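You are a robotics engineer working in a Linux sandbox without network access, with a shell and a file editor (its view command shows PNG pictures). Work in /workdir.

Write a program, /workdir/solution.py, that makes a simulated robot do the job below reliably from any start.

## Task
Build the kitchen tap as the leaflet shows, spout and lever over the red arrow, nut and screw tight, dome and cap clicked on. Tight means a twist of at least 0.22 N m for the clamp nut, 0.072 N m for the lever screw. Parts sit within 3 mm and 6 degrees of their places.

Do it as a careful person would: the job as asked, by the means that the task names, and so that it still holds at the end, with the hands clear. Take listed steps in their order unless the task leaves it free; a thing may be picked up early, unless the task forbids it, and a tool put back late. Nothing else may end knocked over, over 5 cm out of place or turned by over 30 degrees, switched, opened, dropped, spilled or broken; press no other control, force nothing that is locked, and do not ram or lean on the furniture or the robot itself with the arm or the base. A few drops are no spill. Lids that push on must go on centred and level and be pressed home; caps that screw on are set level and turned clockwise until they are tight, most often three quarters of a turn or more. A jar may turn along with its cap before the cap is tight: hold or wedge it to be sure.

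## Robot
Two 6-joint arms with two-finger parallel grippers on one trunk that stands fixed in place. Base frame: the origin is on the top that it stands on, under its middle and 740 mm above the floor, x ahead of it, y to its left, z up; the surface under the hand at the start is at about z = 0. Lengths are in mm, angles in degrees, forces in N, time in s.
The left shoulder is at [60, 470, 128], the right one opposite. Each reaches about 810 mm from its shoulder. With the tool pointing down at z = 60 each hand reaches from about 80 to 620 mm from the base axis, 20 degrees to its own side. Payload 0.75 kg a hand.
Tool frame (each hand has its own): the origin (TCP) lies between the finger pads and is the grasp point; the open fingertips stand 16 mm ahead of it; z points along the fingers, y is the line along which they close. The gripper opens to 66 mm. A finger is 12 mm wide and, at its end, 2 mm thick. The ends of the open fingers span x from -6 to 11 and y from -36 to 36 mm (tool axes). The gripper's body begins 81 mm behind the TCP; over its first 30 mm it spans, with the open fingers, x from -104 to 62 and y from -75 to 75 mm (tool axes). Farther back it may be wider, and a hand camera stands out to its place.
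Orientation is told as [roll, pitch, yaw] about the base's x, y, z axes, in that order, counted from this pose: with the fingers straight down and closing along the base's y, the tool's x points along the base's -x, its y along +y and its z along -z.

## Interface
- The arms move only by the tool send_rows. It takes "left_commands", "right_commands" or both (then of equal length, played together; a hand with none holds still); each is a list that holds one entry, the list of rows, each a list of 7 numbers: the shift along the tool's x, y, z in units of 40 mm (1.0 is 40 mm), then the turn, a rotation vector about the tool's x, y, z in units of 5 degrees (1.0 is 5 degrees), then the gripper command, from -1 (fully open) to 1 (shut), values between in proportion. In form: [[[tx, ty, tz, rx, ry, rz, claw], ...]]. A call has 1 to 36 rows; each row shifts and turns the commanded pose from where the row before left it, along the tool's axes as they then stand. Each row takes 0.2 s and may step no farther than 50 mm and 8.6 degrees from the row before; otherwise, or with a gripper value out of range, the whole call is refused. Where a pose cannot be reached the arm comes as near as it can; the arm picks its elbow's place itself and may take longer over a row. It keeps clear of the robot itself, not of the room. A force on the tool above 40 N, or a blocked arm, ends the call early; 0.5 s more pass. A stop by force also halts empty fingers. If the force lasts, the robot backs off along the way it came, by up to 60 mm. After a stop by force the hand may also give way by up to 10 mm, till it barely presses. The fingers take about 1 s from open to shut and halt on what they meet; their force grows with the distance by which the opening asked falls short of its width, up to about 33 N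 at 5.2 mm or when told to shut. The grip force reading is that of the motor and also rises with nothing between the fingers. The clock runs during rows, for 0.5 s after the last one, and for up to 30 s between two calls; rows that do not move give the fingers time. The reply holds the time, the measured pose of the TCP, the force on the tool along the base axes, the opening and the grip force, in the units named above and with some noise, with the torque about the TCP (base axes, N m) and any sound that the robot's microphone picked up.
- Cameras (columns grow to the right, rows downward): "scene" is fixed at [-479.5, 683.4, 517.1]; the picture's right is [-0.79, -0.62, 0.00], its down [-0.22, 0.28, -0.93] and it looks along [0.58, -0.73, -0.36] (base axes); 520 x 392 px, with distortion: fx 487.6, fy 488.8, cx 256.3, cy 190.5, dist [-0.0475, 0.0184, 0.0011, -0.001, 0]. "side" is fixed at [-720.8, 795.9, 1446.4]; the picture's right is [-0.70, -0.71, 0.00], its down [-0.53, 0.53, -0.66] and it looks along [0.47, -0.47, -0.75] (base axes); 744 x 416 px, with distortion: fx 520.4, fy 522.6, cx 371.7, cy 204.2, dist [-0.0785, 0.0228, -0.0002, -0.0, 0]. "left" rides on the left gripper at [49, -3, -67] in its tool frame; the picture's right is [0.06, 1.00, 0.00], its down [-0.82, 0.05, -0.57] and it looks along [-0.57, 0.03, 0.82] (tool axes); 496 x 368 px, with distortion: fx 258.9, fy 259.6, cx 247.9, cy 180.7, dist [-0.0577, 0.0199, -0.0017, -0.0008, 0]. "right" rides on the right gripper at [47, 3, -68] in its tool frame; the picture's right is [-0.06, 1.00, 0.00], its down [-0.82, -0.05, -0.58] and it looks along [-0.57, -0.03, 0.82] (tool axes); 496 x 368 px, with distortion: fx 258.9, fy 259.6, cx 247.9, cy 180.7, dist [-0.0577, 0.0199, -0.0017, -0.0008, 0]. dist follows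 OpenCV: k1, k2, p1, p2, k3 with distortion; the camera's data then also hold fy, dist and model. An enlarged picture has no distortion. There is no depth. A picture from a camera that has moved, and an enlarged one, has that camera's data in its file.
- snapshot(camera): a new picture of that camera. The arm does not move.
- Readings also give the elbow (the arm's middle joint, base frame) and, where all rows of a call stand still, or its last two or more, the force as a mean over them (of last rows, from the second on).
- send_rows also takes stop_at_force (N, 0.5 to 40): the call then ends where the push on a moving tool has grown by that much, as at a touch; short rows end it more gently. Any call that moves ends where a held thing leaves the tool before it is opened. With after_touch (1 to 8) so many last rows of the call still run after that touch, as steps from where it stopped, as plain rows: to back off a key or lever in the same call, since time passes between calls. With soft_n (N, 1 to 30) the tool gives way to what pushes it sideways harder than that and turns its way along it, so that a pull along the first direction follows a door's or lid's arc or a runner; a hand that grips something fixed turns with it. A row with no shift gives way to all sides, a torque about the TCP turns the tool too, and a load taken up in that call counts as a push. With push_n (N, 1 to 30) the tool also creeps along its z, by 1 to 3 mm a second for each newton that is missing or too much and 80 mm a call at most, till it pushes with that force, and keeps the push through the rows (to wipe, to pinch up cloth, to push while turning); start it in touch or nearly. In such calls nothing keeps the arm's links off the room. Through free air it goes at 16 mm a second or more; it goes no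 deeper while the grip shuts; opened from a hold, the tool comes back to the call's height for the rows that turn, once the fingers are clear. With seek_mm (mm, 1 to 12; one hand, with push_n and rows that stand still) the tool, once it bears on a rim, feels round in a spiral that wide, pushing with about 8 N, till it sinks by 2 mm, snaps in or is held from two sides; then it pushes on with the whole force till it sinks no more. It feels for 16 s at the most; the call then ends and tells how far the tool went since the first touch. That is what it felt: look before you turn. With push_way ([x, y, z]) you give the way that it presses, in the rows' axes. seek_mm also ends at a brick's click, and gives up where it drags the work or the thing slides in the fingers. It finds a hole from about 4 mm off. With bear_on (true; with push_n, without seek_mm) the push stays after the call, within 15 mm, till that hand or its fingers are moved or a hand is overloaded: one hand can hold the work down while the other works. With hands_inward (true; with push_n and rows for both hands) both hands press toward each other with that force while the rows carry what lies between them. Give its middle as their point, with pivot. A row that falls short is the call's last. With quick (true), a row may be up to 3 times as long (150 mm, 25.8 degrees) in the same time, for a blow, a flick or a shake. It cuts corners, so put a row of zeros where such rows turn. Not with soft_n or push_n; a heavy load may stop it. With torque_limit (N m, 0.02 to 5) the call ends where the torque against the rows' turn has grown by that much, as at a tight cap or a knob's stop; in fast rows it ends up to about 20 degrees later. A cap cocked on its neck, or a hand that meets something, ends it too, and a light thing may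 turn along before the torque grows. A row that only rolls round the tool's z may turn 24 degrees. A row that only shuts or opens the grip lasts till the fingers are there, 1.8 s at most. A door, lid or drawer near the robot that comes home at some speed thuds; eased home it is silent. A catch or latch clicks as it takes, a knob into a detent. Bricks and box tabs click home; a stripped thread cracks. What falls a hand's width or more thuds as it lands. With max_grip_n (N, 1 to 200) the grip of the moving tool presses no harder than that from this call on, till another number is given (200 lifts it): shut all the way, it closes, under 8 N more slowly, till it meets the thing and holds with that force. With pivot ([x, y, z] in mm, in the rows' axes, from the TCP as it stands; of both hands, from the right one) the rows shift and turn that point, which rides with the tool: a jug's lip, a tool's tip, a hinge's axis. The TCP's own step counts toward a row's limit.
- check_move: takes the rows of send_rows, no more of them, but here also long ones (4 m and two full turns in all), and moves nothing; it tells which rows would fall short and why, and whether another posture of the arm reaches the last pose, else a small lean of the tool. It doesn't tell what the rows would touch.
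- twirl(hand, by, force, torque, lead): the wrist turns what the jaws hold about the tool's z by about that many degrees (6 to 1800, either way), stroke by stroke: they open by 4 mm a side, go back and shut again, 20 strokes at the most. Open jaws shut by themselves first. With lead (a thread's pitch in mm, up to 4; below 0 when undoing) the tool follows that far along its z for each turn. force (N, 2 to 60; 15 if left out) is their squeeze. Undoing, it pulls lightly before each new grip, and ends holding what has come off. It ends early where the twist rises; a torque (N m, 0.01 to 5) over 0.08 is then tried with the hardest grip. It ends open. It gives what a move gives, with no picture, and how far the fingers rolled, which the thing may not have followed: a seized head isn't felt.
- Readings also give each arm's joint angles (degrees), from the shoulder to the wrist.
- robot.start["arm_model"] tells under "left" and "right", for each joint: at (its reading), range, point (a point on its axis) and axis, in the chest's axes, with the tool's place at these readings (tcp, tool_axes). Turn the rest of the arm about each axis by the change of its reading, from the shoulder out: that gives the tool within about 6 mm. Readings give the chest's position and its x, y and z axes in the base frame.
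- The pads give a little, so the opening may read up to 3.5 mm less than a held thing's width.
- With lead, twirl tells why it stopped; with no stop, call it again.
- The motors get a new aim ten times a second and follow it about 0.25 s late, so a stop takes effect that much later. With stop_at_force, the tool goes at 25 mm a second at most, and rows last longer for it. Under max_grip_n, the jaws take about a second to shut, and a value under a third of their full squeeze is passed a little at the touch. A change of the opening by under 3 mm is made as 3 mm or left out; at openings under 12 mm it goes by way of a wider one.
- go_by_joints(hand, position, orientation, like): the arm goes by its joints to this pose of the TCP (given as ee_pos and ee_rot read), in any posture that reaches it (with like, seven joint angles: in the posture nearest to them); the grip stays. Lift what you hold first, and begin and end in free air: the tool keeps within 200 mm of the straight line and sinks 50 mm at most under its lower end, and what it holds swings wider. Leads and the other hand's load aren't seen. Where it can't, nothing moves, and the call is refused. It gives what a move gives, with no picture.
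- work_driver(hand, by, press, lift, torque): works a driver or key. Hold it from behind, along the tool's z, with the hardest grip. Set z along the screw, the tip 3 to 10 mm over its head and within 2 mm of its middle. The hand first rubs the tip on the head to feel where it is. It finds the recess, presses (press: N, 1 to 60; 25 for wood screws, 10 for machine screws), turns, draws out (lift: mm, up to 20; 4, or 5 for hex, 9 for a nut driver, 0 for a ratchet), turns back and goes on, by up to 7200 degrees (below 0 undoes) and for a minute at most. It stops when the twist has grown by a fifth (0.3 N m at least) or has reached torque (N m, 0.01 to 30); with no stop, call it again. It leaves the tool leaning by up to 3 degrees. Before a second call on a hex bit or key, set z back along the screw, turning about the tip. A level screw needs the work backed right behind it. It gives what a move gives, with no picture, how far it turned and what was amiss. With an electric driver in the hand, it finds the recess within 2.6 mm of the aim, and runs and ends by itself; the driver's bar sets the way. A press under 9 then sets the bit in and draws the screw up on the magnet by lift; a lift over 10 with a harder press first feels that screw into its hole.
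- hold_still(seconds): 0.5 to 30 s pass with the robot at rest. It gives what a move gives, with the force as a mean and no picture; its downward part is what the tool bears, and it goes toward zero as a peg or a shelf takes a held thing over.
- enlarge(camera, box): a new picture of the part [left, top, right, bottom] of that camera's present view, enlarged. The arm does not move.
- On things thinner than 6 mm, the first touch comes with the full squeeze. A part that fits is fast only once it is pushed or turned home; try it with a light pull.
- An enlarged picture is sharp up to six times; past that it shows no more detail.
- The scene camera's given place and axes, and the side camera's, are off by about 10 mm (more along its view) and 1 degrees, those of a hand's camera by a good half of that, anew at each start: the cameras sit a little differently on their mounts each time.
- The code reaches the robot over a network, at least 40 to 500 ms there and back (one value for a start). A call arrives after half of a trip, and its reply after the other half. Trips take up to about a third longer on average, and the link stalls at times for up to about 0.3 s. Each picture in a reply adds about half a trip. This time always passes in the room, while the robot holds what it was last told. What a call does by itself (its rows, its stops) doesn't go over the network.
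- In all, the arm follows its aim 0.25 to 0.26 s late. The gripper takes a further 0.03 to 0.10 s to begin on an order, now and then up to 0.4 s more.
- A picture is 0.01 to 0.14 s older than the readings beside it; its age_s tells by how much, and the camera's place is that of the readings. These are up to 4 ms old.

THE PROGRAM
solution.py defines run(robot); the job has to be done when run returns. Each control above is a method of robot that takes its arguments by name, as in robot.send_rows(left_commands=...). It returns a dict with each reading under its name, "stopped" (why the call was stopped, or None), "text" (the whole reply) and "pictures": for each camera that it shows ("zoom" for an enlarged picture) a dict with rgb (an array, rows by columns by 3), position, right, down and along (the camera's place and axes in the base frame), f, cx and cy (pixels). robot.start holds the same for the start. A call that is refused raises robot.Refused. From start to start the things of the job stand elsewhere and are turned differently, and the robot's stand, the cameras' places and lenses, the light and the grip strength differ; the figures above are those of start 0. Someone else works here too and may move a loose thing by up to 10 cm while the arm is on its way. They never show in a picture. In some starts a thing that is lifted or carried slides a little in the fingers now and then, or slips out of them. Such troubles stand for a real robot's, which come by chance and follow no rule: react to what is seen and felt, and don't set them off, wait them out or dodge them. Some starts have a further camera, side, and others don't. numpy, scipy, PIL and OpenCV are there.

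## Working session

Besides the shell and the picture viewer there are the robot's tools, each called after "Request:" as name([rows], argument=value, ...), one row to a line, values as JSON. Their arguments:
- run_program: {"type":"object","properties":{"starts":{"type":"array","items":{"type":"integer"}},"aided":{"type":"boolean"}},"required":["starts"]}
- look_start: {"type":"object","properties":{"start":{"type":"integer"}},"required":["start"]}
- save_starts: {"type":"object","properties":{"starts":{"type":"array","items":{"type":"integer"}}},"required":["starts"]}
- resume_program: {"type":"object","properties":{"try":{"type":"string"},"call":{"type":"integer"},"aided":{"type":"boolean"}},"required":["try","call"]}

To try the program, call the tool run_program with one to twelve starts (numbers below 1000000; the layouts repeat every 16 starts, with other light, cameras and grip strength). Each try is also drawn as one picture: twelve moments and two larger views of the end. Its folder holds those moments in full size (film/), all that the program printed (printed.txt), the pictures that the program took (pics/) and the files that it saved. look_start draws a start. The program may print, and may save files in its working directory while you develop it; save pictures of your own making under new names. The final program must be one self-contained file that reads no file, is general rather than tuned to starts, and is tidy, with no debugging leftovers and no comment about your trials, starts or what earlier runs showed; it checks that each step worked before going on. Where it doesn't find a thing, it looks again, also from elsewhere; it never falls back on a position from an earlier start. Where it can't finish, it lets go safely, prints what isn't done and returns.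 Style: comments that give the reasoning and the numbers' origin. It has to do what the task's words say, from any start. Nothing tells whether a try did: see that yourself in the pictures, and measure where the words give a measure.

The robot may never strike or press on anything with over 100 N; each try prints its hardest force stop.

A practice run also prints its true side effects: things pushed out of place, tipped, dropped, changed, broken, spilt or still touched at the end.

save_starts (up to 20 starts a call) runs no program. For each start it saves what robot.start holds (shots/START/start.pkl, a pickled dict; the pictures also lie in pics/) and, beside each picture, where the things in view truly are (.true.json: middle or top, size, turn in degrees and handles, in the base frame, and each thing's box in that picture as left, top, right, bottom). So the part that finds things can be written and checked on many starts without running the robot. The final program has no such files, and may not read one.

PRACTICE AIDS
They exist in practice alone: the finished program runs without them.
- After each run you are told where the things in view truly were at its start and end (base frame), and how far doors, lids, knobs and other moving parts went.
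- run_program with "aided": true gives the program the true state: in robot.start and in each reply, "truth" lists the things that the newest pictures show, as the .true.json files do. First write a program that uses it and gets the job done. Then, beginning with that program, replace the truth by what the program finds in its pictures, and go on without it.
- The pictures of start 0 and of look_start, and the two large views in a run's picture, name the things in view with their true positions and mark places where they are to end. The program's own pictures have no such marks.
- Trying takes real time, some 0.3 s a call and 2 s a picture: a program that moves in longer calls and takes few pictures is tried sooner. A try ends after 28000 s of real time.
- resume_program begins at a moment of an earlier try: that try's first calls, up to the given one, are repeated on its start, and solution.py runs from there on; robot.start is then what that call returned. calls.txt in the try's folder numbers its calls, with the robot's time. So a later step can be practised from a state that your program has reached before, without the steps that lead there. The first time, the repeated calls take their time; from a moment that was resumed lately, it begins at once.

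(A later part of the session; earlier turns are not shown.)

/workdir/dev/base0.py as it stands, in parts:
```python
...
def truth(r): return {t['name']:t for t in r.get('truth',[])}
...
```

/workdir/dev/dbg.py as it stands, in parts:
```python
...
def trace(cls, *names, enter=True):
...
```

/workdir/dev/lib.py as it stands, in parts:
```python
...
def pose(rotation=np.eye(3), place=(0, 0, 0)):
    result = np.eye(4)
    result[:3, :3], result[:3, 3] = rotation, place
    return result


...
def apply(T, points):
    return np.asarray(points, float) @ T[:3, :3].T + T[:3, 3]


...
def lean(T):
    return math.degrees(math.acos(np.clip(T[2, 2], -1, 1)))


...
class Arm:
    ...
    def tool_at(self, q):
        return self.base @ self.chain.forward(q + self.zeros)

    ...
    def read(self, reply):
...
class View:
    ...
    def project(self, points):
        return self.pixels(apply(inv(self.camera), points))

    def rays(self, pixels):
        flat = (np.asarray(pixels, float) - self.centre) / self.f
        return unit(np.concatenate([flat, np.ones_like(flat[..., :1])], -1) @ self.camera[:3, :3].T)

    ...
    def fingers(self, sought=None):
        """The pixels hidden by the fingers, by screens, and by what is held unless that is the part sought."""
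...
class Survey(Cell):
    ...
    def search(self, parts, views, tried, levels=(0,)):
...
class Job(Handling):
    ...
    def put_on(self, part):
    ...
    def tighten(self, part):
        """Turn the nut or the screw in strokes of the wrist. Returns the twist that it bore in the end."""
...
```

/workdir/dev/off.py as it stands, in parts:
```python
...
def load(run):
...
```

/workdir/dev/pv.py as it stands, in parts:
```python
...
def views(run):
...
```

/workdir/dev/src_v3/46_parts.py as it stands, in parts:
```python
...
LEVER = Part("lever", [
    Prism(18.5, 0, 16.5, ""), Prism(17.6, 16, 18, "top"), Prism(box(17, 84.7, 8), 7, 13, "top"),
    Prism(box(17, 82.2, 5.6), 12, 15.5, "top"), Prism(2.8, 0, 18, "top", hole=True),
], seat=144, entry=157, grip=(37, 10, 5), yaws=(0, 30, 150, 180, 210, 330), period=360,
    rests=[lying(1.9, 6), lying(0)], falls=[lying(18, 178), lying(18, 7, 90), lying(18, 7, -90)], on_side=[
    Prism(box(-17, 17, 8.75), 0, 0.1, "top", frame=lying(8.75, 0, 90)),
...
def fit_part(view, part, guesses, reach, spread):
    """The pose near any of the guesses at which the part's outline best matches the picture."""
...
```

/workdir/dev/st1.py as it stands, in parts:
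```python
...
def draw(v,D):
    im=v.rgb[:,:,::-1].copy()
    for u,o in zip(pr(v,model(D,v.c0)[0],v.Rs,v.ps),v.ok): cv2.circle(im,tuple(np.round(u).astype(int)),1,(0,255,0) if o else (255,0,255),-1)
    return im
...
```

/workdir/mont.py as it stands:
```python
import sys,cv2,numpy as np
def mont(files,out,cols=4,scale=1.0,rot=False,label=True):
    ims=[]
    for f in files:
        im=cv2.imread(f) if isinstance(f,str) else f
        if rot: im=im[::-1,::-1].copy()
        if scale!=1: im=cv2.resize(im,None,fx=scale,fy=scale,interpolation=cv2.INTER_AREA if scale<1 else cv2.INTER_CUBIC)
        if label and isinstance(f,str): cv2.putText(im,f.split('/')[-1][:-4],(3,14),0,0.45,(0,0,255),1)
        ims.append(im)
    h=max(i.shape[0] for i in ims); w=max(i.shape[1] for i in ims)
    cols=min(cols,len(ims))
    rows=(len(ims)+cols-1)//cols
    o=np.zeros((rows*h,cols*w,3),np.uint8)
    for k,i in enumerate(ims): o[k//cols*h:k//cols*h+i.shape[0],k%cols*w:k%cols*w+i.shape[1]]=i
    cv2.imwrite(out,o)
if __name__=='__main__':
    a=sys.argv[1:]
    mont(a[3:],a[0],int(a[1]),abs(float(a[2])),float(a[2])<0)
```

```bash
cd /workdir && sed -n 160,214p src/46_parts.py; sed -n 664,730p runs/049_start224/trace.txt | cut -c1-200
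```

```text
    rests=[lying(1.9, 6), lying(0)], falls=[lying(18, 178), lying(18, 7, 90), lying(18, 7, -90)], on_side=[
    Prism(box(-17, 17, 8.75), 0, 0.1, "top", frame=lying(8.75, 0, 90)),
    Prism(box(19, 84, 3), 0, 0.1, "top", frame=lying(11.5, 0, 90)),
], inverted=[
    Prism(18.0, 0, 18, "foot"), Prism(box(17, 84.7, 8), 10, 13, "foot"), Prism(box(17, 82.2, 5.6), 7.5, 11, "foot"),
    Prism(2.8, 13, 18, "foot", hole=True), Prism(box(-5.2, 5.2, 5.2), 0, 13, "foot", hole=True),
])
SCREW = Part("screw", [
    Prism(4.3, 0, 3, "foot sides"), Prism(3.55, 2.8, 4.1, "top"), Prism(2.3, -13.1, 0, "sides"),
    Prism(1.85, -13.8, -13.1, "foot"),
], seat=162, entry=171.3, grip=(8.6, 1.5, 2.6), yaws=(0, 12, -12), rests=[lying(4.2, 80)])
CAP = Part("cap", [
    Prism(10.95, 0, 8.5, "top foot sides"),
], seat=162, entry=166, grip=(22, 6.5, 4), detail=0.18, falls=[lying(10.6, 90)])
BORE = Part("cap's bore", [
    Prism(10.95, 0, 8.5, ""), Prism(5.9, 0, 5, "foot", hole=True),
], seat=162, entry=166, grip=(22, 6.5, 4), detail=0.18)
CROWN = Prism(6, 8.5, 10.2, "")  # the cap's rounded top
PARTS = [BASE_RING, SPOUT, SLIP_RING, CARTRIDGE, NUT, DOME, LEVER, SCREW, CAP]  # in the leaflet's order


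def before(part):
    return PARTS[:PARTS.index(part)]


def built_on(part):
    """The part together with what is on the tap before it, which hides some of its edges."""
    under = [(BODY, 0)] + [(piece, other.seat) for other in before(part) for piece in other.pieces if not piece.hole]
    whole = copy.copy(part)
    whole.pieces = part.pieces + [Prism(piece.radius or piece.corners, piece.low, piece.high, "",
                                        frame=shift(Z * (seat - part.seat)) @ piece.frame) for piece, seat in under]
    return whole


def fit_part(view, part, guesses, reach, spread):
    """The pose near any of the guesses at which the part's outline best matches the picture."""
    shape = part.fallen[int(lean(guesses[0]) > 135)] if part.toppled(guesses[0]) else part
    coarse, fine = (Overlay(v, v.camera, shape.outline, v.fingers(part))
                    for v in (view.reduced(guesses[0][:3, 3], part.detail * k) for k in (3, 1)))
    starts = sorted((coarse.slide(T, reach) + (T,) for T in guesses), key=lambda start: -start[1])[:3]
    fits = [refine([fine], refine([coarse], T, guess, spread, (3, 2)).pose, guess, spread) for T, _, guess in starts]
    return max(fits + [refine([fine], guesses[0], guesses[0], spread)], key=worth)


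def worth(fit):
    return fit.count * fit.share


def fit_on_tap(view, part, home):
    """The part's pose on the tap, where it may have stuck at any height above its seat."""
    rises = np.arange(-2, min(part.entry - part.seat, 30) + 4, 2)
    turns = [turn(Z * yaw) @ turn(Y * droop) for yaw in (range(-12, 13, 4) if part.period else (0,))
             for droop in ((0, 4) if part is LEVER else (0,))]  # the lever droops till its screw is tight
    guesses = [shift(Z * rise) @ home @ turned for rise in rises for turned in turns]
    return fit_part(view, built_on(part), [home] + guesses, 1.5, [3, 3, 10, 1, 1, 3])
 825.3  put_on(screw) #687
 840.5   fit v156 screw Fit([230.4  62.6 207.3] h45.1 l2.2 s0.70 n43)
 840.5   hold change [-0.4  0.3 -0.   0.1 -0.4  0.3] w 7.7 true ([230.0, 64.0, 203.0], 64.0, 3, [194.0, 212.0])
 842.0   . [  0.5  -2.  -17. ] [ 1.8  0.2 -0.1] got [  0.5  -0.9 -17.3] at [231.   61.2 176.2] F [ 0. -3.  2.] M [0.19 0.06 0.09] w 7.7
 842.9   . [ 0.  -0.9 -2.2] [ 0.3  0.1 -0.1] got [ 0.4 -0.7 -2.8] at [231.4  60.5 173.4] F [ 2. -0.  2.] M [0.04 0.02 0.08] w 7.7
 843.7   . [-0.2 -0.5 -0.7] [0.2 0.  0. ] got [-0.1 -0.4 -2. ] at [231.3  60.1 171.4] F [-2.  5. -1.] M [-0.14 -0.06 -0.07] w 7.7
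 843.7   settle True 3 [-0.2 -0.5 -0.4] [0.1 0.  0. ]
 843.7   fit v157 screw Fit([230.9  60.2 185.4] h44.9 l0.7 s0.69 n43)
 843.7   hold change [-0.4  0.3 -0.   0.   0.3  0.1] w 7.7 true ([230.0, 61.0, 181.0], 64.0, 1, [172.0, 190.0])
 843.7   fit v158 lever Fit([230.1  58.5 144. ] h90.8 l3.9 s0.88 n102)
 844.6   . [-0.4 -0.6 -0.9] [0.2 0.  0. ] got [-0.3 -0.  -3.5] at [230.8  60.2 168. ] F [-2. 11. -3.] M [-0.13 -0.04 -0.13] w 7.7
 845.4   . [-0.3 -0.5 -0.9] [-0. -0.  0.] got [-0.4 -0.2 -0. ] at [230.4  59.9 168. ] F [-1.  9. -2.] M [-0.15 -0.07 -0.09] w 7.7
 846.2   . [-0.1 -0.4 -0.9] [-0. -0.  0.] got [ 0.2 -0.4 -1.7] at [230.6  59.5 166.3] F [-1. 10. -3.] M [-0.1  -0.06 -0.07] w 7.7
 846.9   . [-0.1 -0.2 -0.9] [-0.1 -0.   0. ] got [-0.1 -0.4 -0.7] at [230.5  59.1 165.6] F [ 0.  8. -2.] M [-0.02 -0.06 -0.02] w 7.7
 847.7   . [-0.1 -0.  -0.9] [-0.1 -0.1  0. ] got [-0.4 -0.5 -0.4] at [230.1  58.6 165.2] F [-1.  5. -1.] M [-0.04 -0.05 -0.03] w 7.7
 848.5   . [ 0.   0.  -0.9] [-0.1 -0.1 -0. ] got [-0.7 -0.2  0. ] at [229.3  58.5 165.2] F [ 1. -2.  2.] M [0.16 0.09 0.1 ] w 7.7
 849.3   . [ 0.3  0.1 -0.9] [-0. -0. -0.] got [ 0.2 -0.5 -0.1] at [229.5  58.  165. ] F [-0. -1.  3.] M [0.15 0.05 0.12] w 7.7
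 850.1   . [ 0.2  0.3 -0.9] [ 0. -0. -0.] got [ 0.3  0.  -1.4] at [229.9  58.  163.7] F [ 2. -3.  2.] M [0.14 0.04 0.12] w 7.7
 850.8   . [ 0.   0.3 -0.9] [-0.  0. -0.] got [-0.1  0.1 -0.7] at [229.8  58.1 163. ] F [ 1. -2.  3.] M [0.12 0.04 0.07] w 7.7
 851.6   . [ 0.1  0.3 -0.9] [0. 0. 0.] got [ 0.3  0.2 -1.7] at [230.1  58.4 161.3] F [ 1. -3.  2.] M [0.2  0.05 0.08] w 7.7
 852.3   . [ 0.   0.2 -0.9] [-0.  0.  0.] got [ 0.1 -0.4 -0.3] at [230.2  58.  161. ] F [-1. -3.  4.] M [0.16 0.01 0.09] w 7.7
 853.1   . [ 0.   0.3 -0.9] [0.  0.  0.1] got [-0.1  0.  -1.6] at [230.1  58.  159.4] F [-2.  9. -1.] M [-0.13 -0.01 -0.11] w 7.7
 853.9   . [ 0.   0.3 -0.9] [-0.1  0.   0. ] got [ 0.1 -0.   0. ] at [230.1  58.  159.4] F [-1. -2.  2.] M [ 0.1  -0.02  0.01] w 7.7
 854.6   . [ 0.   0.3 -0.9] [-0.   0.1 -0.1] got [-0.2  0.7 -1.7] at [229.9  58.7 157.7] F [ 1. -3.  3.] M [ 0.18 -0.03  0.14] w 7.7
 855.4   . [ 0.   0.  -0.9] [-0.1  0.1 -0.1] got [ 0.1  0.2 -1.2] at [230.   58.9 156.5] F [ 1. -5.  4.] M [ 0.16 -0.05  0.1 ] w 7.7
 856.1   . [ 0.   0.  -0.9] [-0.1 -0.  -0. ] got [0.  0.1 0. ] at [230.   59.  156.5] F [ 0. -6.  6.] M [0.2  0.08 0.07] w 7.7
 856.9   . [ 0.   0.  -0.9] [-0.1 -0.  -0. ] got [ 0.1 -0.1 -1.4] at [230.2  58.9 155.1] F [ 0. -4.  3.] M [ 0.13 -0.03  0.11] w 7.7
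 857.7   . [ 0.   0.  -0.9] [-0.1  0.  -0.1] got [ 0.1 -0.1 -1.1] at [230.2  58.8 154. ] F [ 1. -3.  4.] M [ 0.16 -0.03  0.09] w 7.7
 858.4   . [ 0.   0.  -0.9] [-0.1  0.  -0.1] got [-0.   0.  -0.1] at [230.2  58.8 153.9] F [-1. -7.  8.] M [0.18 0.07 0.08] w 7.7
 858.4   sink 152.5 n 19 miss [-0.1  0.1 -1.4] [-0.3  0.  -0.3] F [-1. -7.  8.]
 859.2   . [ 0.  0. -1.] [-0.1  0.  -0.1] got [-0.  -0.  -0.1] at [230.2  58.8 153.8] F [-1. -8. 11.] M [0.18 0.09 0.08] w 7.7
 859.2   sink 153.2 n 1 miss [-0.1  0.1 -0.6] [-0.3  0.2 -0.3] F [-1. -8. 11.]
 859.2   sink 146.2 n 0 miss [-0.1  0.1 -7.6] [-0.3  0.2 -0.3] F [-1. -8. 11.]
 859.2   pic 159 ([230.0, 60.0, 163.0], 64.0, 0, [154.0, 172.0])
 859.2   let_go(left,20) #716
 861.4    grip [24.6] 200 w 24.7 F [-0.  2.  1.] tip [232.6  60.6 167.6]
 862.5  tighten(screw) #719
 862.5   straddle(screw,[231.   60.6 182.7] h-84.8 l180.0) #719
 867.6    . [ 1.  -0.7  0. ] [-0.3  0.   0.2] got [ 1.8 -0.2 -1.8] at [230.9  61.7 181.4] F [-0.  1.  0.] M [-0.08 -0.06 -0.01] w 24.7
 868.3    . [ 0.1 -0.6  0. ] [-0.2  0.  -0.1] got [-0.   0.2  0. ] at [230.9  61.9 181.4] F [-3.  6. -3.] M [-0.15 -0.13  0.03] w 24.7
 869.1    . [ 0.1 -0.7  0. ] [-0.2 -0.  -0.1] got [ 0.2 -0.7 -0. ] at [231.1  61.3 181.4] F [ 1. -1.  2.] M [0.17 0.01 0.02] w 24.7
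 869.1    settle True 3 [-0.1 -0.6  1.5] [-0.1 -0.  -0.1]
 869.9    . [ 0.  -0.2 -3. ] [-0. -0. -0.] got [ 0.6 -1.6 -1.4] at [231.7  59.7 180. ] F [ 0. -3.  4.] M [0.16 0.02 0.  ] w 24.7
 870.6    . [-0.3  0.4 -3. ] [ 0.1  0.  -0. ] got [-0.4  0.9 -4.4] at [231.3  60.6 175.6] F [ 1. -3.  4.] M [0.14 0.03 0.01] w 24.7
 871.4    . [-0.1  0.  -3. ] [ 0.  0. -0.] got [ 0.4 -0.7 -0.9] at [231.7  59.9 174.7] F [ 1. -2.  3.] M [0.21 0.02 0.01] w 24.7
 872.1    . [-0.3  0.3 -2.1] [ 0.1  0.  -0. ] got [-0.1  0.2 -1.8] at [231.6  60.1 172.9] F [ 1. -2.  2.] M [0.19 0.05 0.  ] w 24.7
 872.1    sink 172.9 n 4 miss [-0.6  0.5 -0. ] [ 0.2  0.1 -0.1] F [ 1. -2.  2.]
 878.2    poise 166.9 n 8 miss [-0.2  0.1 -0.4] [ 0.2  0.1 -0.1] F [ 2. -4.  3.]
 878.2   pic 160 ([230.0, 60.0, 162.0], 64.0, 0, [153.0, 171.0])
 880.1   grip [0.] 25 w 7.7 F [ 2. -2.  2.] tip [231.   60.4 167.3]
 884.8   roll 307.7 q6 -139.0 tw -0.01 tip [ -0.8   0.1 167. ] F [ 1. -1. -0.] w 7.4
 886.2   grip [24.6] 200 w 24.5 F [ 1. -2.  1.] tip [231.2  60.1 167.1]
 889.9   roll -307.7 q6 167.4 tw -0.001 tip [ -1.    1.5 166.4] F [-1.  2. -1.] w 24.5
 889.9   straddle(screw,[231.   60.6 182. ] h-84.8 l180.0) #740
 891.5    poise 166.2 n 2 miss [ 1.  -0.6 -0.2] [-0.1 -0.1  0.1] F [-1.  1. -1.]
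 891.5   pic 161 ([230.0, 60.0, 161.0], 122.0, 0, [152.0, 170.0])
 893.1   grip [0.] 25 w 7.7 F [-0.  0. -0.] tip [230.8  61.2 166.3]
 899.0   roll 307.7 q6 -139.1 tw 0.019 tip [ -1.1   0.2 166.1] F [-1.  1. -3.] w 7.4
 900.4   grip [24.6] 200 w 24.5 F [-1.  2. -2.] tip [229.8  60.3 166.1]
 904.1   roll -307.7 q6 167.4 tw -0.001 tip [ -1.4   1.3 166. ] F [-3.  5. -4.] w 24.5
 904.1   straddle(screw,[231.   60.6 181.3] h-84.8 l180.0) #747
 907.2    poise 165.5 n 4 miss [ 0.7  0.5 -0.8] [ 0.1 -0.1  0.1] F [ 0. -2.  1.]
 907.2   pic 162 ([230.0, 60.0, 160.0], 174.0, 0, [151.0, 169.0])
 909.0   grip [0.] 25 w 7.7 F [ 0. -1.  2.] tip [231.3  59.5 165.5]
 913.8   roll 307.6 q6 -139.3 tw 0.039 tip [  0.   -0.2 165. ] F [-2.  4. -2.] w 7.7
 915.1   grip [24.6] 200 w 24.7 F [-2.  3. -3.] tip [231.2  60.1 165.2]
 918.9   roll -307.6 q6 167.5 tw -0.041 tip [  0.3   0.8 165.2] F [ 0.  2. -1.] w 24.7
```

```bash
cd /workdir && cat > dev/ins.py <<'EOF'
import re,glob,sys
for f in sorted(glob.glob('runs/0[345]*/trace.txt')):
    if len(sys.argv)>1 and not any(a in f for a in sys.argv[1:]): continue
    L=open(f).read().split('\n')
    for i,l in enumerate(L):
        if 'put_on(screw)' in l:
            j=i+1; out=[]
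            while j<len(L) and 'tighten(screw' not in L[j] and '!! put_on' not in L[j]:
                m=re.search(r'sink ([\d.]+) n (\d+) miss \[(.*?)\].*F \[(.*?)\]',L[j])
                if m:
                    mm=[float(x) for x in m[3].split()]; F=[float(x) for x in m[4].split()]
                    out.append(f"{float(m[1])-mm[2]:.1f}(n{m[2]},F{F[2]:.0f})")
                m=re.search(r'pic \d+ \(\[(.*?)\], (.*?), (\d+), \[(.*?),',L[j])
                if m: out.append(f"| held foot {m[4]} t{m[3]}")
                j+=1
            k=j; pics=[]
            while k<len(L) and len(pics)<3:
                m=re.search(r'pic \d+ \(\[(.*?)\], (.*?), (\d+), \[(.*?),',L[k])
                if m: pics.append(f"{m[4]} t{m[3]}")
                k+=1
            print(f[5:-10],' '.join(out),'| free',pics)
EOF
python3 dev/ins.py
```

```text
034_start111 154.3(n19,F7) 154.2(n1,F9) 154.2(n0,F9) | held foot 154.0 t1 | free ['153.0 t0', '152.0 t0', '152.0 t0']
034_start112 153.0(n22,F9) 153.0(n0,F9) 153.0(n0,F9) | held foot 153.0 t0 | free ['153.0 t0', '152.0 t0', '151.0 t0']
034_start113 154.0(n20,F7) 153.8(n3,F12) 153.8(n0,F12) | held foot 154.0 t2 | free ['153.0 t0', '152.0 t0', '151.0 t0']
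034_start114 153.3(n22,F11) 153.3(n0,F11) 153.3(n0,F11) | held foot 154.0 t0 | free ['153.0 t0', '152.0 t0', '151.0 t0']
034_start115 152.9(n18,F4) 152.9(n0,F4) 152.9(n1,F9) | held foot 153.0 t0 | free ['153.0 t0', '152.0 t0', '151.0 t0']
034_start117 156.2(n18,F8) 155.8(n17,F8) 156.6(n18,F8) 152.8(n20,F2) 152.8(n0,F2) 151.6(n1,F10) | held foot 153.0 t0 | free ['153.0 t0', '153.0 t0', '152.0 t0']
034_start118 156.3(n23,F8) 153.7(n26,F9) 153.7(n0,F9) 153.7(n0,F9) | held foot 154.0 t1 | free ['153.0 t0', '152.0 t0', '151.0 t0']
034_start119 156.4(n19,F7) 156.1(n18,F12) 153.3(n19,F7) 153.3(n0,F7) 153.3(n1,F10) | held foot 155.0 t0 | free ['153.0 t0', '152.0 t0', '151.0 t0']
038_start121 156.1(n18,F8) 156.2(n22,F8) 156.1(n20,F13) 153.1(n27,F12) 153.1(n0,F12) 153.1(n0,F12) | held foot 154.0 t0 | free ['153.0 t0', '152.0 t0', '151.0 t0']
038_start122 153.8(n25,F10) 153.8(n0,F10) 153.8(n0,F10) | held foot 154.0 t0 | free ['153.0 t0', '152.0 t0', '151.0 t0']
038_start123 155.9(n21,F8) 155.5(n16,F8) 155.5(n1,F13) 155.5(n0,F13) | held foot 157.0 t1 | free ['154.0 t25', '154.0 t24', '153.0 t0']
038_start124 153.4(n22,F9) 153.4(n0,F9) 153.4(n0,F9) | held foot 154.0 t0 | free ['153.0 t0', '152.0 t0', '151.0 t0']
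038_start125 155.4(n20,F8) 155.4(n1,F10) 155.4(n0,F10) | held foot 157.0 t4 | free ['153.0 t0', '152.0 t0', '152.0 t0']
038_start126 152.9(n20,F10) 152.9(n0,F10) 152.9(n0,F10) | held foot 155.0 t2 | free ['153.0 t0', '152.0 t0', '151.0 t0']
038_start127 154.6(n21,F7) 154.4(n3,F14) 154.4(n0,F14) | held foot 155.0 t0 | free ['153.0 t0', '152.0 t0', '151.0 t0']
038_start128 155.9(n22,F9) 156.5(n16,F8) 156.8(n19,F9) 156.6(n19,F8) 156.6(n19,F11) 156.5(n19,F11) 156.3(n19,F7) | free ['153.0 t0', '153.0 t0', '152.0 t0']
038_start128 152.5(n19,F3) 152.5(n0,F3) 151.7(n2,F10) | held foot 153.0 t0 | free ['153.0 t0', '152.0 t0', '151.0 t0']
038_start129 156.7(n16,F7) 156.5(n14,F8) 156.7(n18,F11) 155.2(n20,F7) 155.4(n1,F14) 155.4(n0,F14) | held foot 156.0 t1 | free ['153.0 t0', '153.0 t0', '153.0 t0']
041_start130 154.3(n22,F7) 154.3(n1,F11) 154.3(n0,F11) | held foot 155.0 t0 | free ['153.0 t0', '152.0 t0', '151.0 t0']
041_start131 152.8(n25,F8) 152.8(n0,F8) 152.8(n1,F13) | held foot 153.0 t0 | free ['153.0 t0', '152.0 t0', '151.0 t0']
041_start132 152.8(n22,F10) 152.8(n0,F10) 152.8(n0,F10) | held foot 154.0 t0 | free ['153.0 t0', '152.0 t0', '151.0 t0']
041_start134 153.5(n22,F9) 153.5(n0,F9) 153.5(n0,F9) | held foot 154.0 t2 | free ['153.0 t0', '152.0 t0', '151.0 t0']
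041_start136 154.8(n21,F8) 154.7(n1,F9) 154.7(n0,F9) | held foot 157.0 t0 | free ['155.0 t27', '155.0 t25', '155.0 t24']
041_start138 156.4(n14,F7) 156.0(n18,F13) 156.5(n21,F8) 156.4(n17,F7) 156.1(n19,F12) 155.9(n19,F14) 160.5(n13,F8) | free ['154.0 t1', '153.0 t0', '152.0 t0']
041_start138 153.4(n30,F7) 153.4(n0,F7) 153.2(n1,F13) | held foot 154.0 t1 | free ['153.0 t0', '152.0 t0', '151.0 t0']
041_start139 154.6(n25,F11) 154.6(n0,F11) 154.6(n0,F11) | held foot 155.0 t1 | free ['153.0 t0', '152.0 t0', '152.0 t0']
041_start143 153.2(n29,F8) 153.2(n0,F8) 153.1(n1,F10) | held foot 154.0 t1 | free ['153.0 t0', '152.0 t0', '151.0 t0']
041_start152 153.5(n28,F7) 153.5(n0,F7) 153.4(n1,F13) | held foot 153.0 t0 | free ['153.0 t0', '152.0 t0', '151.0 t0']
041_start168 156.3(n22,F8) 152.7(n23,F5) 152.7(n0,F5) 152.4(n2,F13) | held foot 153.0 t0 | free ['153.0 t0', '152.0 t0', '151.0 t0']
049_start224 153.9(n19,F8) 153.8(n1,F11) 153.8(n0,F11) | held foot 154.0 t0 | free ['153.0 t0', '152.0 t0', '151.0 t0']
049_start225 152.5(n17,F8) 152.5(n0,F8) 152.5(n2,F13) | held foot 153.0 t0 | free ['153.0 t0', '152.0 t0', '151.0 t0']
049_start226  | free ['153.0 t0', '153.0 t0', '152.0 t0']
049_start226 152.5(n18,F6) 152.5(n0,F6) 152.4(n1,F12) | held foot 153.0 t0 | free ['153.0 t0', '152.0 t0', '151.0 t0']
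049_start227 154.3(n24,F7) 154.1(n4,F12) 154.1(n0,F12) | held foot 154.0 t1 | free ['153.0 t0', '152.0 t0', '151.0 t0']
049_start228 151.9(n20,F10) 151.9(n0,F10) 151.9(n0,F10) | held foot 153.0 t0 | free ['153.0 t0', '152.0 t0', '151.0 t0']
049_start229 152.9(n19,F2) 152.9(n0,F2) 151.8(n3,F13) | held foot 153.0 t0 | free ['153.0 t0', '152.0 t0', '151.0 t0']
049_start230 153.2(n25,F13) 153.2(n0,F13) 153.2(n0,F13) | held foot 154.0 t1 | free ['153.0 t0', '152.0 t0', '151.0 t0']
049_start231 154.1(n23,F12) 154.1(n0,F12) 154.1(n0,F12) | held foot 155.0 t0 | free ['153.0 t0', '152.0 t0', '151.0 t0']
049_start232 152.7(n25,F5) 152.7(n0,F5) 152.7(n1,F12) | held foot 153.0 t0 | free ['153.0 t0', '152.0 t0', '151.0 t0']
049_start233 153.5(n22,F9) 153.5(n0,F9) 153.5(n0,F9) | held foot 154.0 t0 | free ['153.0 t0', '152.0 t0', '151.0 t0']
```

```bash
cd /workdir; cat dev/ds.py | cut -c1-250; cat dev/pv.py | cut -c1-250; grep -v "send_rows$\|enlarge$" runs/052_start242/calls.txt | head; cat src/40_vision.py | sed -n 1,110p
```

```text
"""survey dataset"""
from pv import *
exec(open('/workdir/dev/aid.py').read().split('def refresh')[0])
RUNS=sorted(glob.glob('/workdir/runs/023_*'))
def cell(run,cls=None):
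    S,vs=views(run); c=(cls or Job)(S['robot']); c.arms=[S['arms']['left'],S['arms']['right']]
    c.calibration=Calibration(c.arms,S['stand']); c.overviews=[vs[i] for i in S['overviews'] if i<68]; c.details=[vs[i] for i in S['details']]
    T={}
    for v in vs[:68]: T.update(getattr(v,'truth',{}))
    c.truth=T; c.true={p:true_pose(T[n]) for n,(p,_) in NAMES.items() if n in T}; c.centres={p:np.array(T[n]['centre']) for n,(p,_) in NAMES.items() if n in T}; c.vs=vs; c.name=run[-2:]
    return c
"""pv.py cols scale RUN idx[r].. RUN idx.. -> v/a.png: pictures by view index, with their fits drawn"""
from ol import *
def views(run):
    S=pickle.load(open(run+'/state.pkl','rb')); L=pickle.load(open(run+'/log.pkl','rb'))
    for c,p in L[0][2]['pictures'].items(): p['rgb']=cv2.imread(f'{run}/pics/000_{c}.png')[:,:,::-1]
    rb=Dummy(); rb.start=L[0][2]; arms={s:Arm(rb,s) for s in('left','right')}
    for s,a in arms.items(): a.set_errors(S['errors'][s])
    files=sorted([f for f in glob.glob(run+'/pics/*.png') if not os.path.basename(f).startswith('000')],key=lambda f:int(os.path.basename(f).split('_')[0])); out=[]
    for d,f in zip(S['views'],files):
        v=View.__new__(View); v.__dict__.update(d); v.rgb=np.ascontiguousarray(cv2.imread(f)[:,:,::-1]); v.arm=arms.get(d['side']); v.part=BYNAME.get(d.get('part')); v.size=np.array(v.rgb.shape[1::-1]); v.index=len(out); v.file=f; v.screens=[]; out.a
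    S['arms']=arms; S['robot']=rb
    return S,out
BYNAME={p.name:p for p in PARTS}
if __name__=='__main__':
    ims=[]
    if os.path.exists('v/a.png'): os.remove('v/a.png')
    for i in sys.argv[3:]:
        if '_' in i: S,vs=views('runs/'+i); run=i; continue
        v=vs[int(i.rstrip('r'))]; im=v.rgb[:,:,::-1].copy()
        for n,T,s,c in ([] if i.endswith('r') else sorted(getattr(v,'fits',[]),key=lambda f:-f[2]*f[3])[:1]):
            if n in BYNAME: draw(v,BYNAME[n].outline,T,hidden=v.fingers(BYNAME[n]),im=im)
        cv2.putText(im,f'{run[9:]}:{v.index} t{v.clock:.0f}',(3,14),0,.5,(0,0,255)); ims.append(cv2.resize(im,(496,368)))
    mont(ims,'v/a.png',int(sys.argv[1]),float(sys.argv[2]))
1 0.9 s go_by_joints
3 4.3 s go_by_joints
35 35.3 s go_by_joints
87 94.3 s go_by_joints
113 157.9 s go_by_joints
126 196.6 s go_by_joints
130 204.6 s go_by_joints
142 234.5 s go_by_joints
342 522.9 s go_by_joints
367 565.3 s go_by_joints


# ---------------------------------------------------------------- fitting outlines to pictures

# An edge is told by a step in one mix of red, green and blue, which is higher inside the thing.
# Chrome takes any colour, so there a step of any kind counts.
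ANY = np.zeros(3)
RED = np.array([1.0, -1.0, 0.0])
YELLOW = np.array([0.5, 0.5, -1.0])
PALE = np.array([0.7, 0.3, 0.0])
DARK = np.array([0.0, -0.4, -0.6])
BLUE = np.array([-1.0, -0.3, 0.8])
DIRECTIONS = 12  # edge directions told apart in coarse searches


class View:
    """One undistorted picture of a hand camera, with the joint angles at which it was taken."""

    def __init__(self, arm, picture):
        self.arm, self.q, self.width = arm, arm.joints_of(picture), arm.width
        self.part, self.held = arm.part, arm.held
        self.rgb = np.ascontiguousarray(picture["rgb"])
        self.f, self.centre = picture["f"], np.array([picture["cx"], picture["cy"]])
        self.size = np.array(self.rgb.shape[1::-1])
        self.screens = []  # solids that stand between the camera and what is sought

    @property
    def camera(self):
        """Worked out anew each time, so that old pictures gain from a later calibration."""
        return self.arm.tool_at(self.q) @ self.arm.mount

    def pixels(self, in_camera):
        return self.centre + self.f * in_camera[..., :2] / np.maximum(in_camera[..., 2:], 1.0)

    def project(self, points):
        return self.pixels(apply(inv(self.camera), points))

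    def rays(self, pixels):
        flat = (np.asarray(pixels, float) - self.centre) / self.f
        return unit(np.concatenate([flat, np.ones_like(flat[..., :1])], -1) @ self.camera[:3, :3].T)

    def on_level(self, pixels, height):
        eye, rays = self.camera[:3, 3], self.rays(pixels)
        return eye + rays * (height - eye[2]) / np.minimum(rays[..., 2:], -1e-3)

    def shows(self, pixels, border=3):
        return ((pixels > border) & (pixels < self.size - 1 - border)).all(-1)

    def reduced(self, point, scale):
        """The same view shrunk, if need be, till a pixel is so many mm at that point."""
        factor = np.linalg.norm(point - self.camera[:3, 3]) / (self.f * scale)
        if factor > 0.9:
            return self
        small = copy.copy(self)
        small.rgb = cv2.resize(self.rgb, None, fx=factor, fy=factor, interpolation=cv2.INTER_AREA)
        small.f, small.centre = self.f * factor, (self.centre + 0.5) * factor - 0.5
        small.size = np.array(small.rgb.shape[1::-1])
        return small

    def smooth(self):
        return cv2.GaussianBlur(self.rgb.astype(np.float32), (0, 0), 0.8)

    def mask_of(self, solids):
        """The pixels covered by convex solids, each given by points in the camera's frame."""
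        mask = np.zeros(self.rgb.shape[:2], np.uint8)
        for solid in solids:
            corners = np.clip(self.pixels(solid), -5000, 5000)
            cv2.fillConvexPoly(mask, cv2.convexHull(np.round(corners).astype(np.int32)), 1)
        return mask

    def fingers(self, sought=None):
        """The pixels hidden by the fingers, by screens, and by what is held unless that is the part sought."""
        solids = finger_solids(self.width) + [apply(inv(self.arm.tool_at(self.q)), solid) for solid in self.screens]
        if self.part and self.part is not sought:
            solids += [apply(self.held, solid) for solid in self.part.solids]
        mask = self.mask_of([apply(inv(self.arm.mount), solid) for solid in solids])
        return cv2.dilate(mask, np.ones((7, 7), np.uint8))


class Outline:
    """Points along a thing's visible edges: place, direction, outward side and kind of edge."""

    def __init__(self):
        self.rows = np.zeros((0, 4, 3))

    def add(self, points, along, outward, mix):
        self.rows = np.concatenate([self.rows, np.stack(np.broadcast_arrays(points, along, outward, mix), 1)])

    def line(self, a, b, outward, mix, count):
        a, b = np.asarray(a, float), np.asarray(b, float)
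        self.add(a + (b - a) * np.linspace(0.12, 0.88, count)[:, None], unit(b - a), outward, mix)

    def circle(self, radius, height, mix, angles, outward=1):
        spokes = compass(angles)
        self.add(spokes * radius + Z * height, compass(angles + 90), spokes * outward, mix)

    def flanks(self, radius, low, high, eye, mix, count):
        """The two lines along which an upright cylinder turns away from the eye."""
        distance = math.hypot(*eye[:2])
        if distance > 1.5 * radius:
            spread = math.degrees(math.acos(radius / distance))
            for spoke in compass(swing(Z, X, eye) + np.array([spread, -spread])):
                self.line(spoke * radius + Z * low, spoke * radius + Z * high, spoke, mix, count)

    def keep(self, which):
        self.rows = self.rows[which]
        return self

    @property
    def points(self):
```

```bash
cd /workdir && export OMP_NUM_THREADS=1 && cat dev/ol.py | head -20 && cat > dev/t40.py <<'EOF'
"""collect the pictures taken just before the screw is let go"""
from pv import *
import re
out=[]
for f in sorted(glob.glob('runs/0[345]*/trace.txt')):
    L=open(f).read().split('\n'); run=f[:-10]
    for i,l in enumerate(L):
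        if 'put_on(screw)' in l:
            j=i+1; idx=None
            while j<len(L) and 'tighten(screw' not in L[j] and '!! put_on' not in L[j]:
                m=re.search(r'pic (\d+) \(\[(.*?)\], (.*?), (\d+), \[(.*?),',L[j])
                if m: idx=int(m[1]); foot=float(m[5])
                j+=1
            if idx is None or not os.path.exists(run+'/state.pkl'): continue
            try: S,vs=views(run)
            except Exception as e: print(run,e); continue
            if len(vs)<=idx: print(run,'no pics'); continue
            out.append((run[5:],foot,S['stand'],S['places'].get('lever'),vs[idx],vs[idx-1],vs[idx+1:idx+4]))
pickle.dump(out,open('/tmp/held.pkl','wb'))
ims=[]
for run,foot,stand,lev,v,_,_ in out:
    im=v.rgb[:,:,::-1].copy(); cv2.putText(im,f'{run} {foot}',(3,24),0,.8,(0,0,255),2); ims.append(im)
print(len(out)); mont(ims,'v/a.png',7,.5)
EOF
python3 dev/t40.py
```

```text
"""offline helpers on top of lib"""
import sys,os,glob,pickle
sys.path.insert(0,'/workdir/dev'); sys.path.insert(0,'/workdir')
import lib
from lib import *
from mont import mont
np.set_printoptions(precision=2,suppress=True,linewidth=200)
class Dummy: pass
def loadlog(run):
    L=pickle.load(open(run+'/log.pkl','rb'))
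    files=sorted([f for f in glob.glob(run+'/pics/*.png') if not os.path.basename(f).startswith('000')],key=lambda f:int(os.path.basename(f).split('_')[0]))
    for c,p in L[0][2]['pictures'].items(): p['rgb']=cv2.imread(f'{run}/pics/000_{c}.png')[:,:,::-1]
    k=0
    for n,kw,r in L[1:]:
        for c,p in r.get('pictures',{}).items(): p['file']=files[k]; k+=1
    return L
def load(run,arms=None):
    L=loadlog(run); rb=Dummy(); rb.start=L[0][2]
    arms=arms or {s:Arm(rb,s) for s in('left','right')}; vs=[]
    for n,kw,r in L:
runs/034_start111 'NoneType' object is not subscriptable
runs/034_start112 'NoneType' object is not subscriptable
runs/034_start113 'NoneType' object is not subscriptable
runs/034_start114 'NoneType' object is not subscriptable
runs/034_start115 'NoneType' object is not subscriptable
runs/034_start117 'NoneType' object is not subscriptable
runs/034_start118 'NoneType' object is not subscriptable
runs/034_start119 'NoneType' object is not subscriptable
runs/038_start121 'NoneType' object is not subscriptable
runs/038_start122 'NoneType' object is not subscriptable
runs/038_start123 'NoneType' object is not subscriptable
runs/038_start124 'NoneType' object is not subscriptable
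runs/038_start125 'NoneType' object is not subscriptable
runs/038_start126 'NoneType' object is not subscriptable
runs/038_start127 'NoneType' object is not subscriptable
runs/038_start128 'NoneType' object is not subscriptable
runs/038_start129 'NoneType' object is not subscriptable
runs/041_start130 'NoneType' object is not subscriptable
runs/041_start131 'NoneType' object is not subscriptable
runs/041_start132 'NoneType' object is not subscriptable
runs/041_start134 'NoneType' object is not subscriptable
runs/041_start136 'NoneType' object is not subscriptable
runs/041_start138 'NoneType' object is not subscriptable
runs/041_start139 'NoneType' object is not subscriptable
runs/041_start143 'NoneType' object is not subscriptable
runs/041_start152 'NoneType' object is not subscriptable
runs/041_start168 'NoneType' object is not subscriptable
10[ WARN:0@0.499] global loadsave.cpp:275 findDecoder imread_('runs/034_start111/pics/000_scene.png'): can't open/read file: check file path/integrity
[ WARN:0@0.593] global loadsave.cpp:275 findDecoder imread_('runs/034_start112/pics/000_scene.png'): can't open/read file: check file path/integrity
[ WARN:0@0.697] global loadsave.cpp:275 findDecoder imread_('runs/034_start113/pics/000_scene.png'): can't open/read file: check file path/integrity
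[ WARN:0@0.790] global loadsave.cpp:275 findDecoder imread_('runs/034_start114/pics/000_scene.png'): can't open/read file: check file path/integrity
[ WARN:0@0.928] global loadsave.cpp:275 findDecoder imread_('runs/034_start115/pics/000_scene.png'): can't open/read file: check file path/integrity
[ WARN:0@1.103] global loadsave.cpp:275 findDecoder imread_('runs/034_start117/pics/000_scene.png'): can't open/read file: check file path/integrity
[ WARN:0@1.231] global loadsave.cpp:275 findDecoder imread_('runs/034_start118/pics/000_scene.png'): can't open/read file: check file path/integrity
[ WARN:0@1.324] global loadsave.cpp:275 findDecoder imread_('runs/034_start119/pics/000_scene.png'): can't open/read file: check file path/integrity
[ WARN:0@1.389] global loadsave.cpp:275 findDecoder imread_('runs/038_start121/pics/000_scene.png'): can't open/read file: check file path/integrity
[ WARN:0@1.470] global loadsave.cpp:275 findDecoder imread_('runs/038_start122/pics/000_scene.png'): can't open/read file: check file path/integrity
[ WARN:0@1.585] global loadsave.cpp:275 findDecoder imread_('runs/038_start123/pics/000_scene.png'): can't open/read file: check file path/integrity
[ WARN:0@1.736] global loadsave.cpp:275 findDecoder imread_('runs/038_start124/pics/000_scene.png'): can't open/read file: check file path/integrity
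[ WARN:0@1.852] global loadsave.cpp:275 findDecoder imread_('runs/038_start125/pics/000_scene.png'): can't open/read file: check file path/integrity
[ WARN:0@1.938] global loadsave.cpp:275 findDecoder imread_('runs/038_start126/pics/000_scene.png'): can't open/read file: check file path/integrity
[ WARN:0@2.054] global loadsave.cpp:275 findDecoder imread_('runs/038_start127/pics/000_scene.png'): can't open/read file: check file path/integrity
[ WARN:0@2.153] global loadsave.cpp:275 findDecoder imread_('runs/038_start128/pics/000_scene.png'): can't open/read file: check file path/integrity
[ WARN:0@2.282] global loadsave.cpp:275 findDecoder imread_('runs/038_start129/pics/000_scene.png'): can't open/read file: check file path/integrity
[ WARN:0@2.386] global loadsave.cpp:275 findDecoder imread_('runs/041_start130/pics/000_scene.png'): can't open/read file: check file path/integrity
[ WARN:0@2.517] global loadsave.cpp:275 findDecoder imread_('runs/041_start131/pics/000_scene.png'): can't open/read file: check file path/integrity
[ WARN:0@2.618] global loadsave.cpp:275 findDecoder imread_('runs/041_start132/pics/000_scene.png'): can't open/read file: check file path/integrity
[ WARN:0@2.715] global loadsave.cpp:275 findDecoder imread_('runs/041_start134/pics/000_scene.png'): can't open/read file: check file path/integrity
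[ WARN:0@2.806] global loadsave.cpp:275 findDecoder imread_('runs/041_start136/pics/000_scene.png'): can't open/read file: check file path/integrity
[ WARN:0@2.949] global loadsave.cpp:275 findDecoder imread_('runs/041_start138/pics/000_scene.png'): can't open/read file: check file path/integrity
[ WARN:0@3.076] global loadsave.cpp:275 findDecoder imread_('runs/041_start139/pics/000_scene.png'): can't open/read file: check file path/integrity
[ WARN:0@3.188] global loadsave.cpp:275 findDecoder imread_('runs/041_start143/pics/000_scene.png'): can't open/read file: check file path/integrity
[ WARN:0@3.296] global loadsave.cpp:275 findDecoder imread_('runs/041_start152/pics/000_scene.png'): can't open/read file: check file path/integrity
[ WARN:0@3.376] global loadsave.cpp:275 findDecoder imread_('runs/041_start168/pics/000_scene.png'): can't open/read file: check file path/integrity
```

View /workdir/v/a.png

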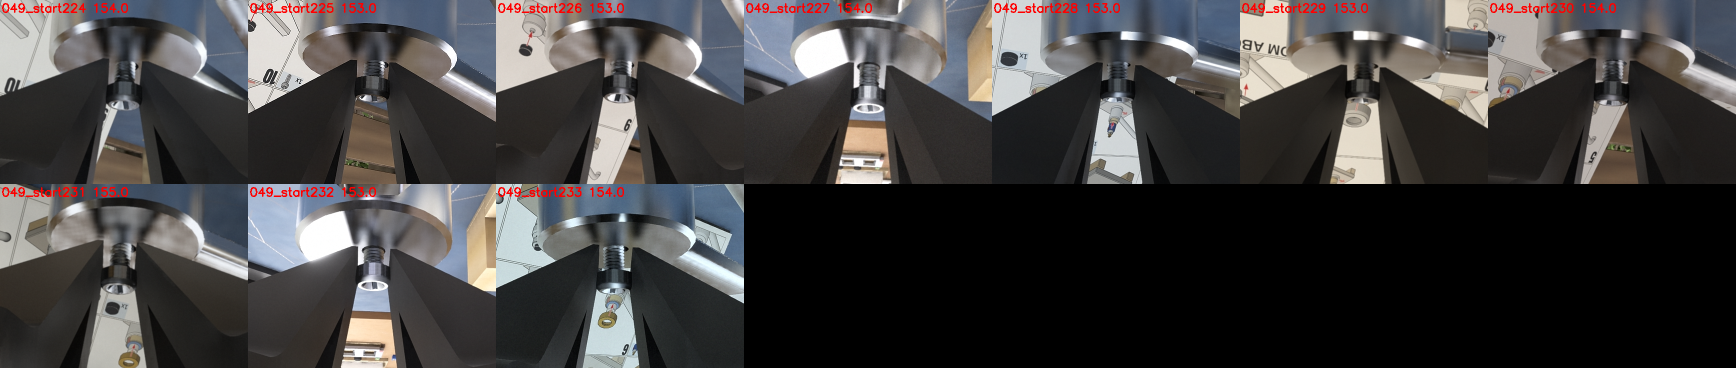

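```bash
cd /workdir && export OMP_NUM_THREADS=1 && sed -n 150,162p src/46_parts.py && cat > dev/t41.py <<'EOF'
from pv import *
out=pickle.load(open('/tmp/held.pkl','rb')); ims=[]
for run,foot,stand,lev,v,v0,vn in out:
    fit=fit_part(v,LEVER,[lev],3,[2,2,1,1.5,1.5,1])
    T=v.arm.tool_at(v.q)@v.held
    zs=np.arange(0,14,.1); px=v.project(apply(T,-zs[:,None]*Z)); hole=v.project(apply(fit.pose,Z*18))
    k=np.linalg.norm(px-hole,axis=1).argmin()
    t=v.truth['lever screw']
    print(run,'true foot',foot,t['centre'],t['foot_top_z'],'est',round(apply(T,-13.8*Z)[2],1),'bare',round(zs[k],1),'->',round(162+zs[k]-13.8,1),'share',round(fit.share,2),fit.count,'lever',np.round(fit.pose[:3,3]-stand[:3,3],1),round(lean(fit.pose),1), 'sight',np.round(v.rays(hole),2))
    ims.append(draw(v,LEVER.outline,fit.pose,hidden=v.fingers(LEVER)))
mont(ims,'v/a.png',4,.8)
EOF
python3 dev/t41.py
```

```text
], seat=115, entry=124, grip=(47, 8, 5), yaws=range(0, 360, 30), period=30)
DOME = Part("dome", [
    Prism(27.9, 0, 17.9, "top"), Prism(24.8, 17, 23, "top"), Prism(14.3, 0, 25, "top", hole=True),
], seat=111.5, entry=129, grip=(54, 13, 5), falls=[lying(25, 180)], inverted=[
    Prism(27.9, 0, 1, "foot"), Prism(25.7, 0, 1, "foot", hole=True), Prism(14.3, 24.5, 25, "foot", hole=True),
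])
LEVER = Part("lever", [
    Prism(18.5, 0, 16.5, ""), Prism(17.6, 16, 18, "top"), Prism(box(17, 84.7, 8), 7, 13, "top"),
    Prism(box(17, 82.2, 5.6), 12, 15.5, "top"), Prism(2.8, 0, 18, "top", hole=True),
], seat=144, entry=157, grip=(37, 10, 5), yaws=(0, 30, 150, 180, 210, 330), period=360,
    rests=[lying(1.9, 6), lying(0)], falls=[lying(18, 178), lying(18, 7, 90), lying(18, 7, -90)], on_side=[
    Prism(box(-17, 17, 8.75), 0, 0.1, "top", frame=lying(8.75, 0, 90)),
    Prism(box(19, 84, 3), 0, 0.1, "top", frame=lying(11.5, 0, 90)),
049_start224 true foot 154.0 [230.0, 60.0, 163.0] [154.0, 172.0] est 153.6 bare 6.3 -> 154.5 share 0.53 16 lever [  0.1   1.8 142.7] 5.3 sight [ 0.58  0.69 -0.44]
049_start225 true foot 153.0 [330.0, 60.0, 162.0] [153.0, 171.0] est 152.5 bare 4.2 -> 152.4 share 0.56 25 lever [  0.1   0.3 143.5] 1.3 sight [ 0.64  0.69 -0.33]
049_start226 true foot 153.0 [330.0, 60.0, 162.0] [153.0, 171.0] est 152.5 bare 1.3 -> 149.5 share 0.48 10 lever [  0.4   0.7 145.9] 3.7 sight [ 0.61  0.69 -0.38]
049_start227 true foot 154.0 [280.0, 9.0, 164.0] [154.0, 173.0] est 154.0 bare 6.9 -> 155.1 share 0.82 27 lever [  0.    0.6 143.9] 1.6 sight [-0.   -0.91 -0.41]
049_start228 true foot 153.0 [280.0, 10.0, 162.0] [153.0, 171.0] est 151.9 bare 2.3 -> 150.5 share 0.55 23 lever [  0.7   1.1 145. ] 0.8 sight [ 0.79  0.55 -0.26]
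049_start229 true foot 153.0 [330.0, 10.0, 162.0] [153.0, 171.0] est 151.7 bare 4.1 -> 152.3 share 0.87 33 lever [ -0.4   0.1 143.4] 1.0 sight [ 0.93  0.23 -0.3 ]
049_start230 true foot 154.0 [330.0, 60.0, 163.0] [154.0, 172.0] est 153.6 bare 3.9 -> 152.1 share 0.47 20 lever [  0.6  -0.1 145.1] 2.6 sight [ 0.69  0.67 -0.27]
049_start231 true foot 155.0 [280.0, 10.0, 164.0] [155.0, 173.0] est 154.2 bare 8.3 -> 156.5 share 0.54 19 lever [ -3.   -2.  142.4] 4.0 sight [ 0.73  0.49 -0.47]
049_start232 true foot 153.0 [280.0, 10.0, 162.0] [153.0, 171.0] est 152.6 bare 5.4 -> 153.6 share 0.87 27 lever [  0.1   0.9 143.8] 2.0 sight [ 0.02 -0.9  -0.43]
049_start233 true foot 154.0 [280.0, 59.0, 163.0] [154.0, 173.0] est 153.4 bare 4.0 -> 152.2 share 0.63 31 lever [ -0.8   0.9 144.9] 2.1 sight [ 0.57  0.77 -0.29]
```

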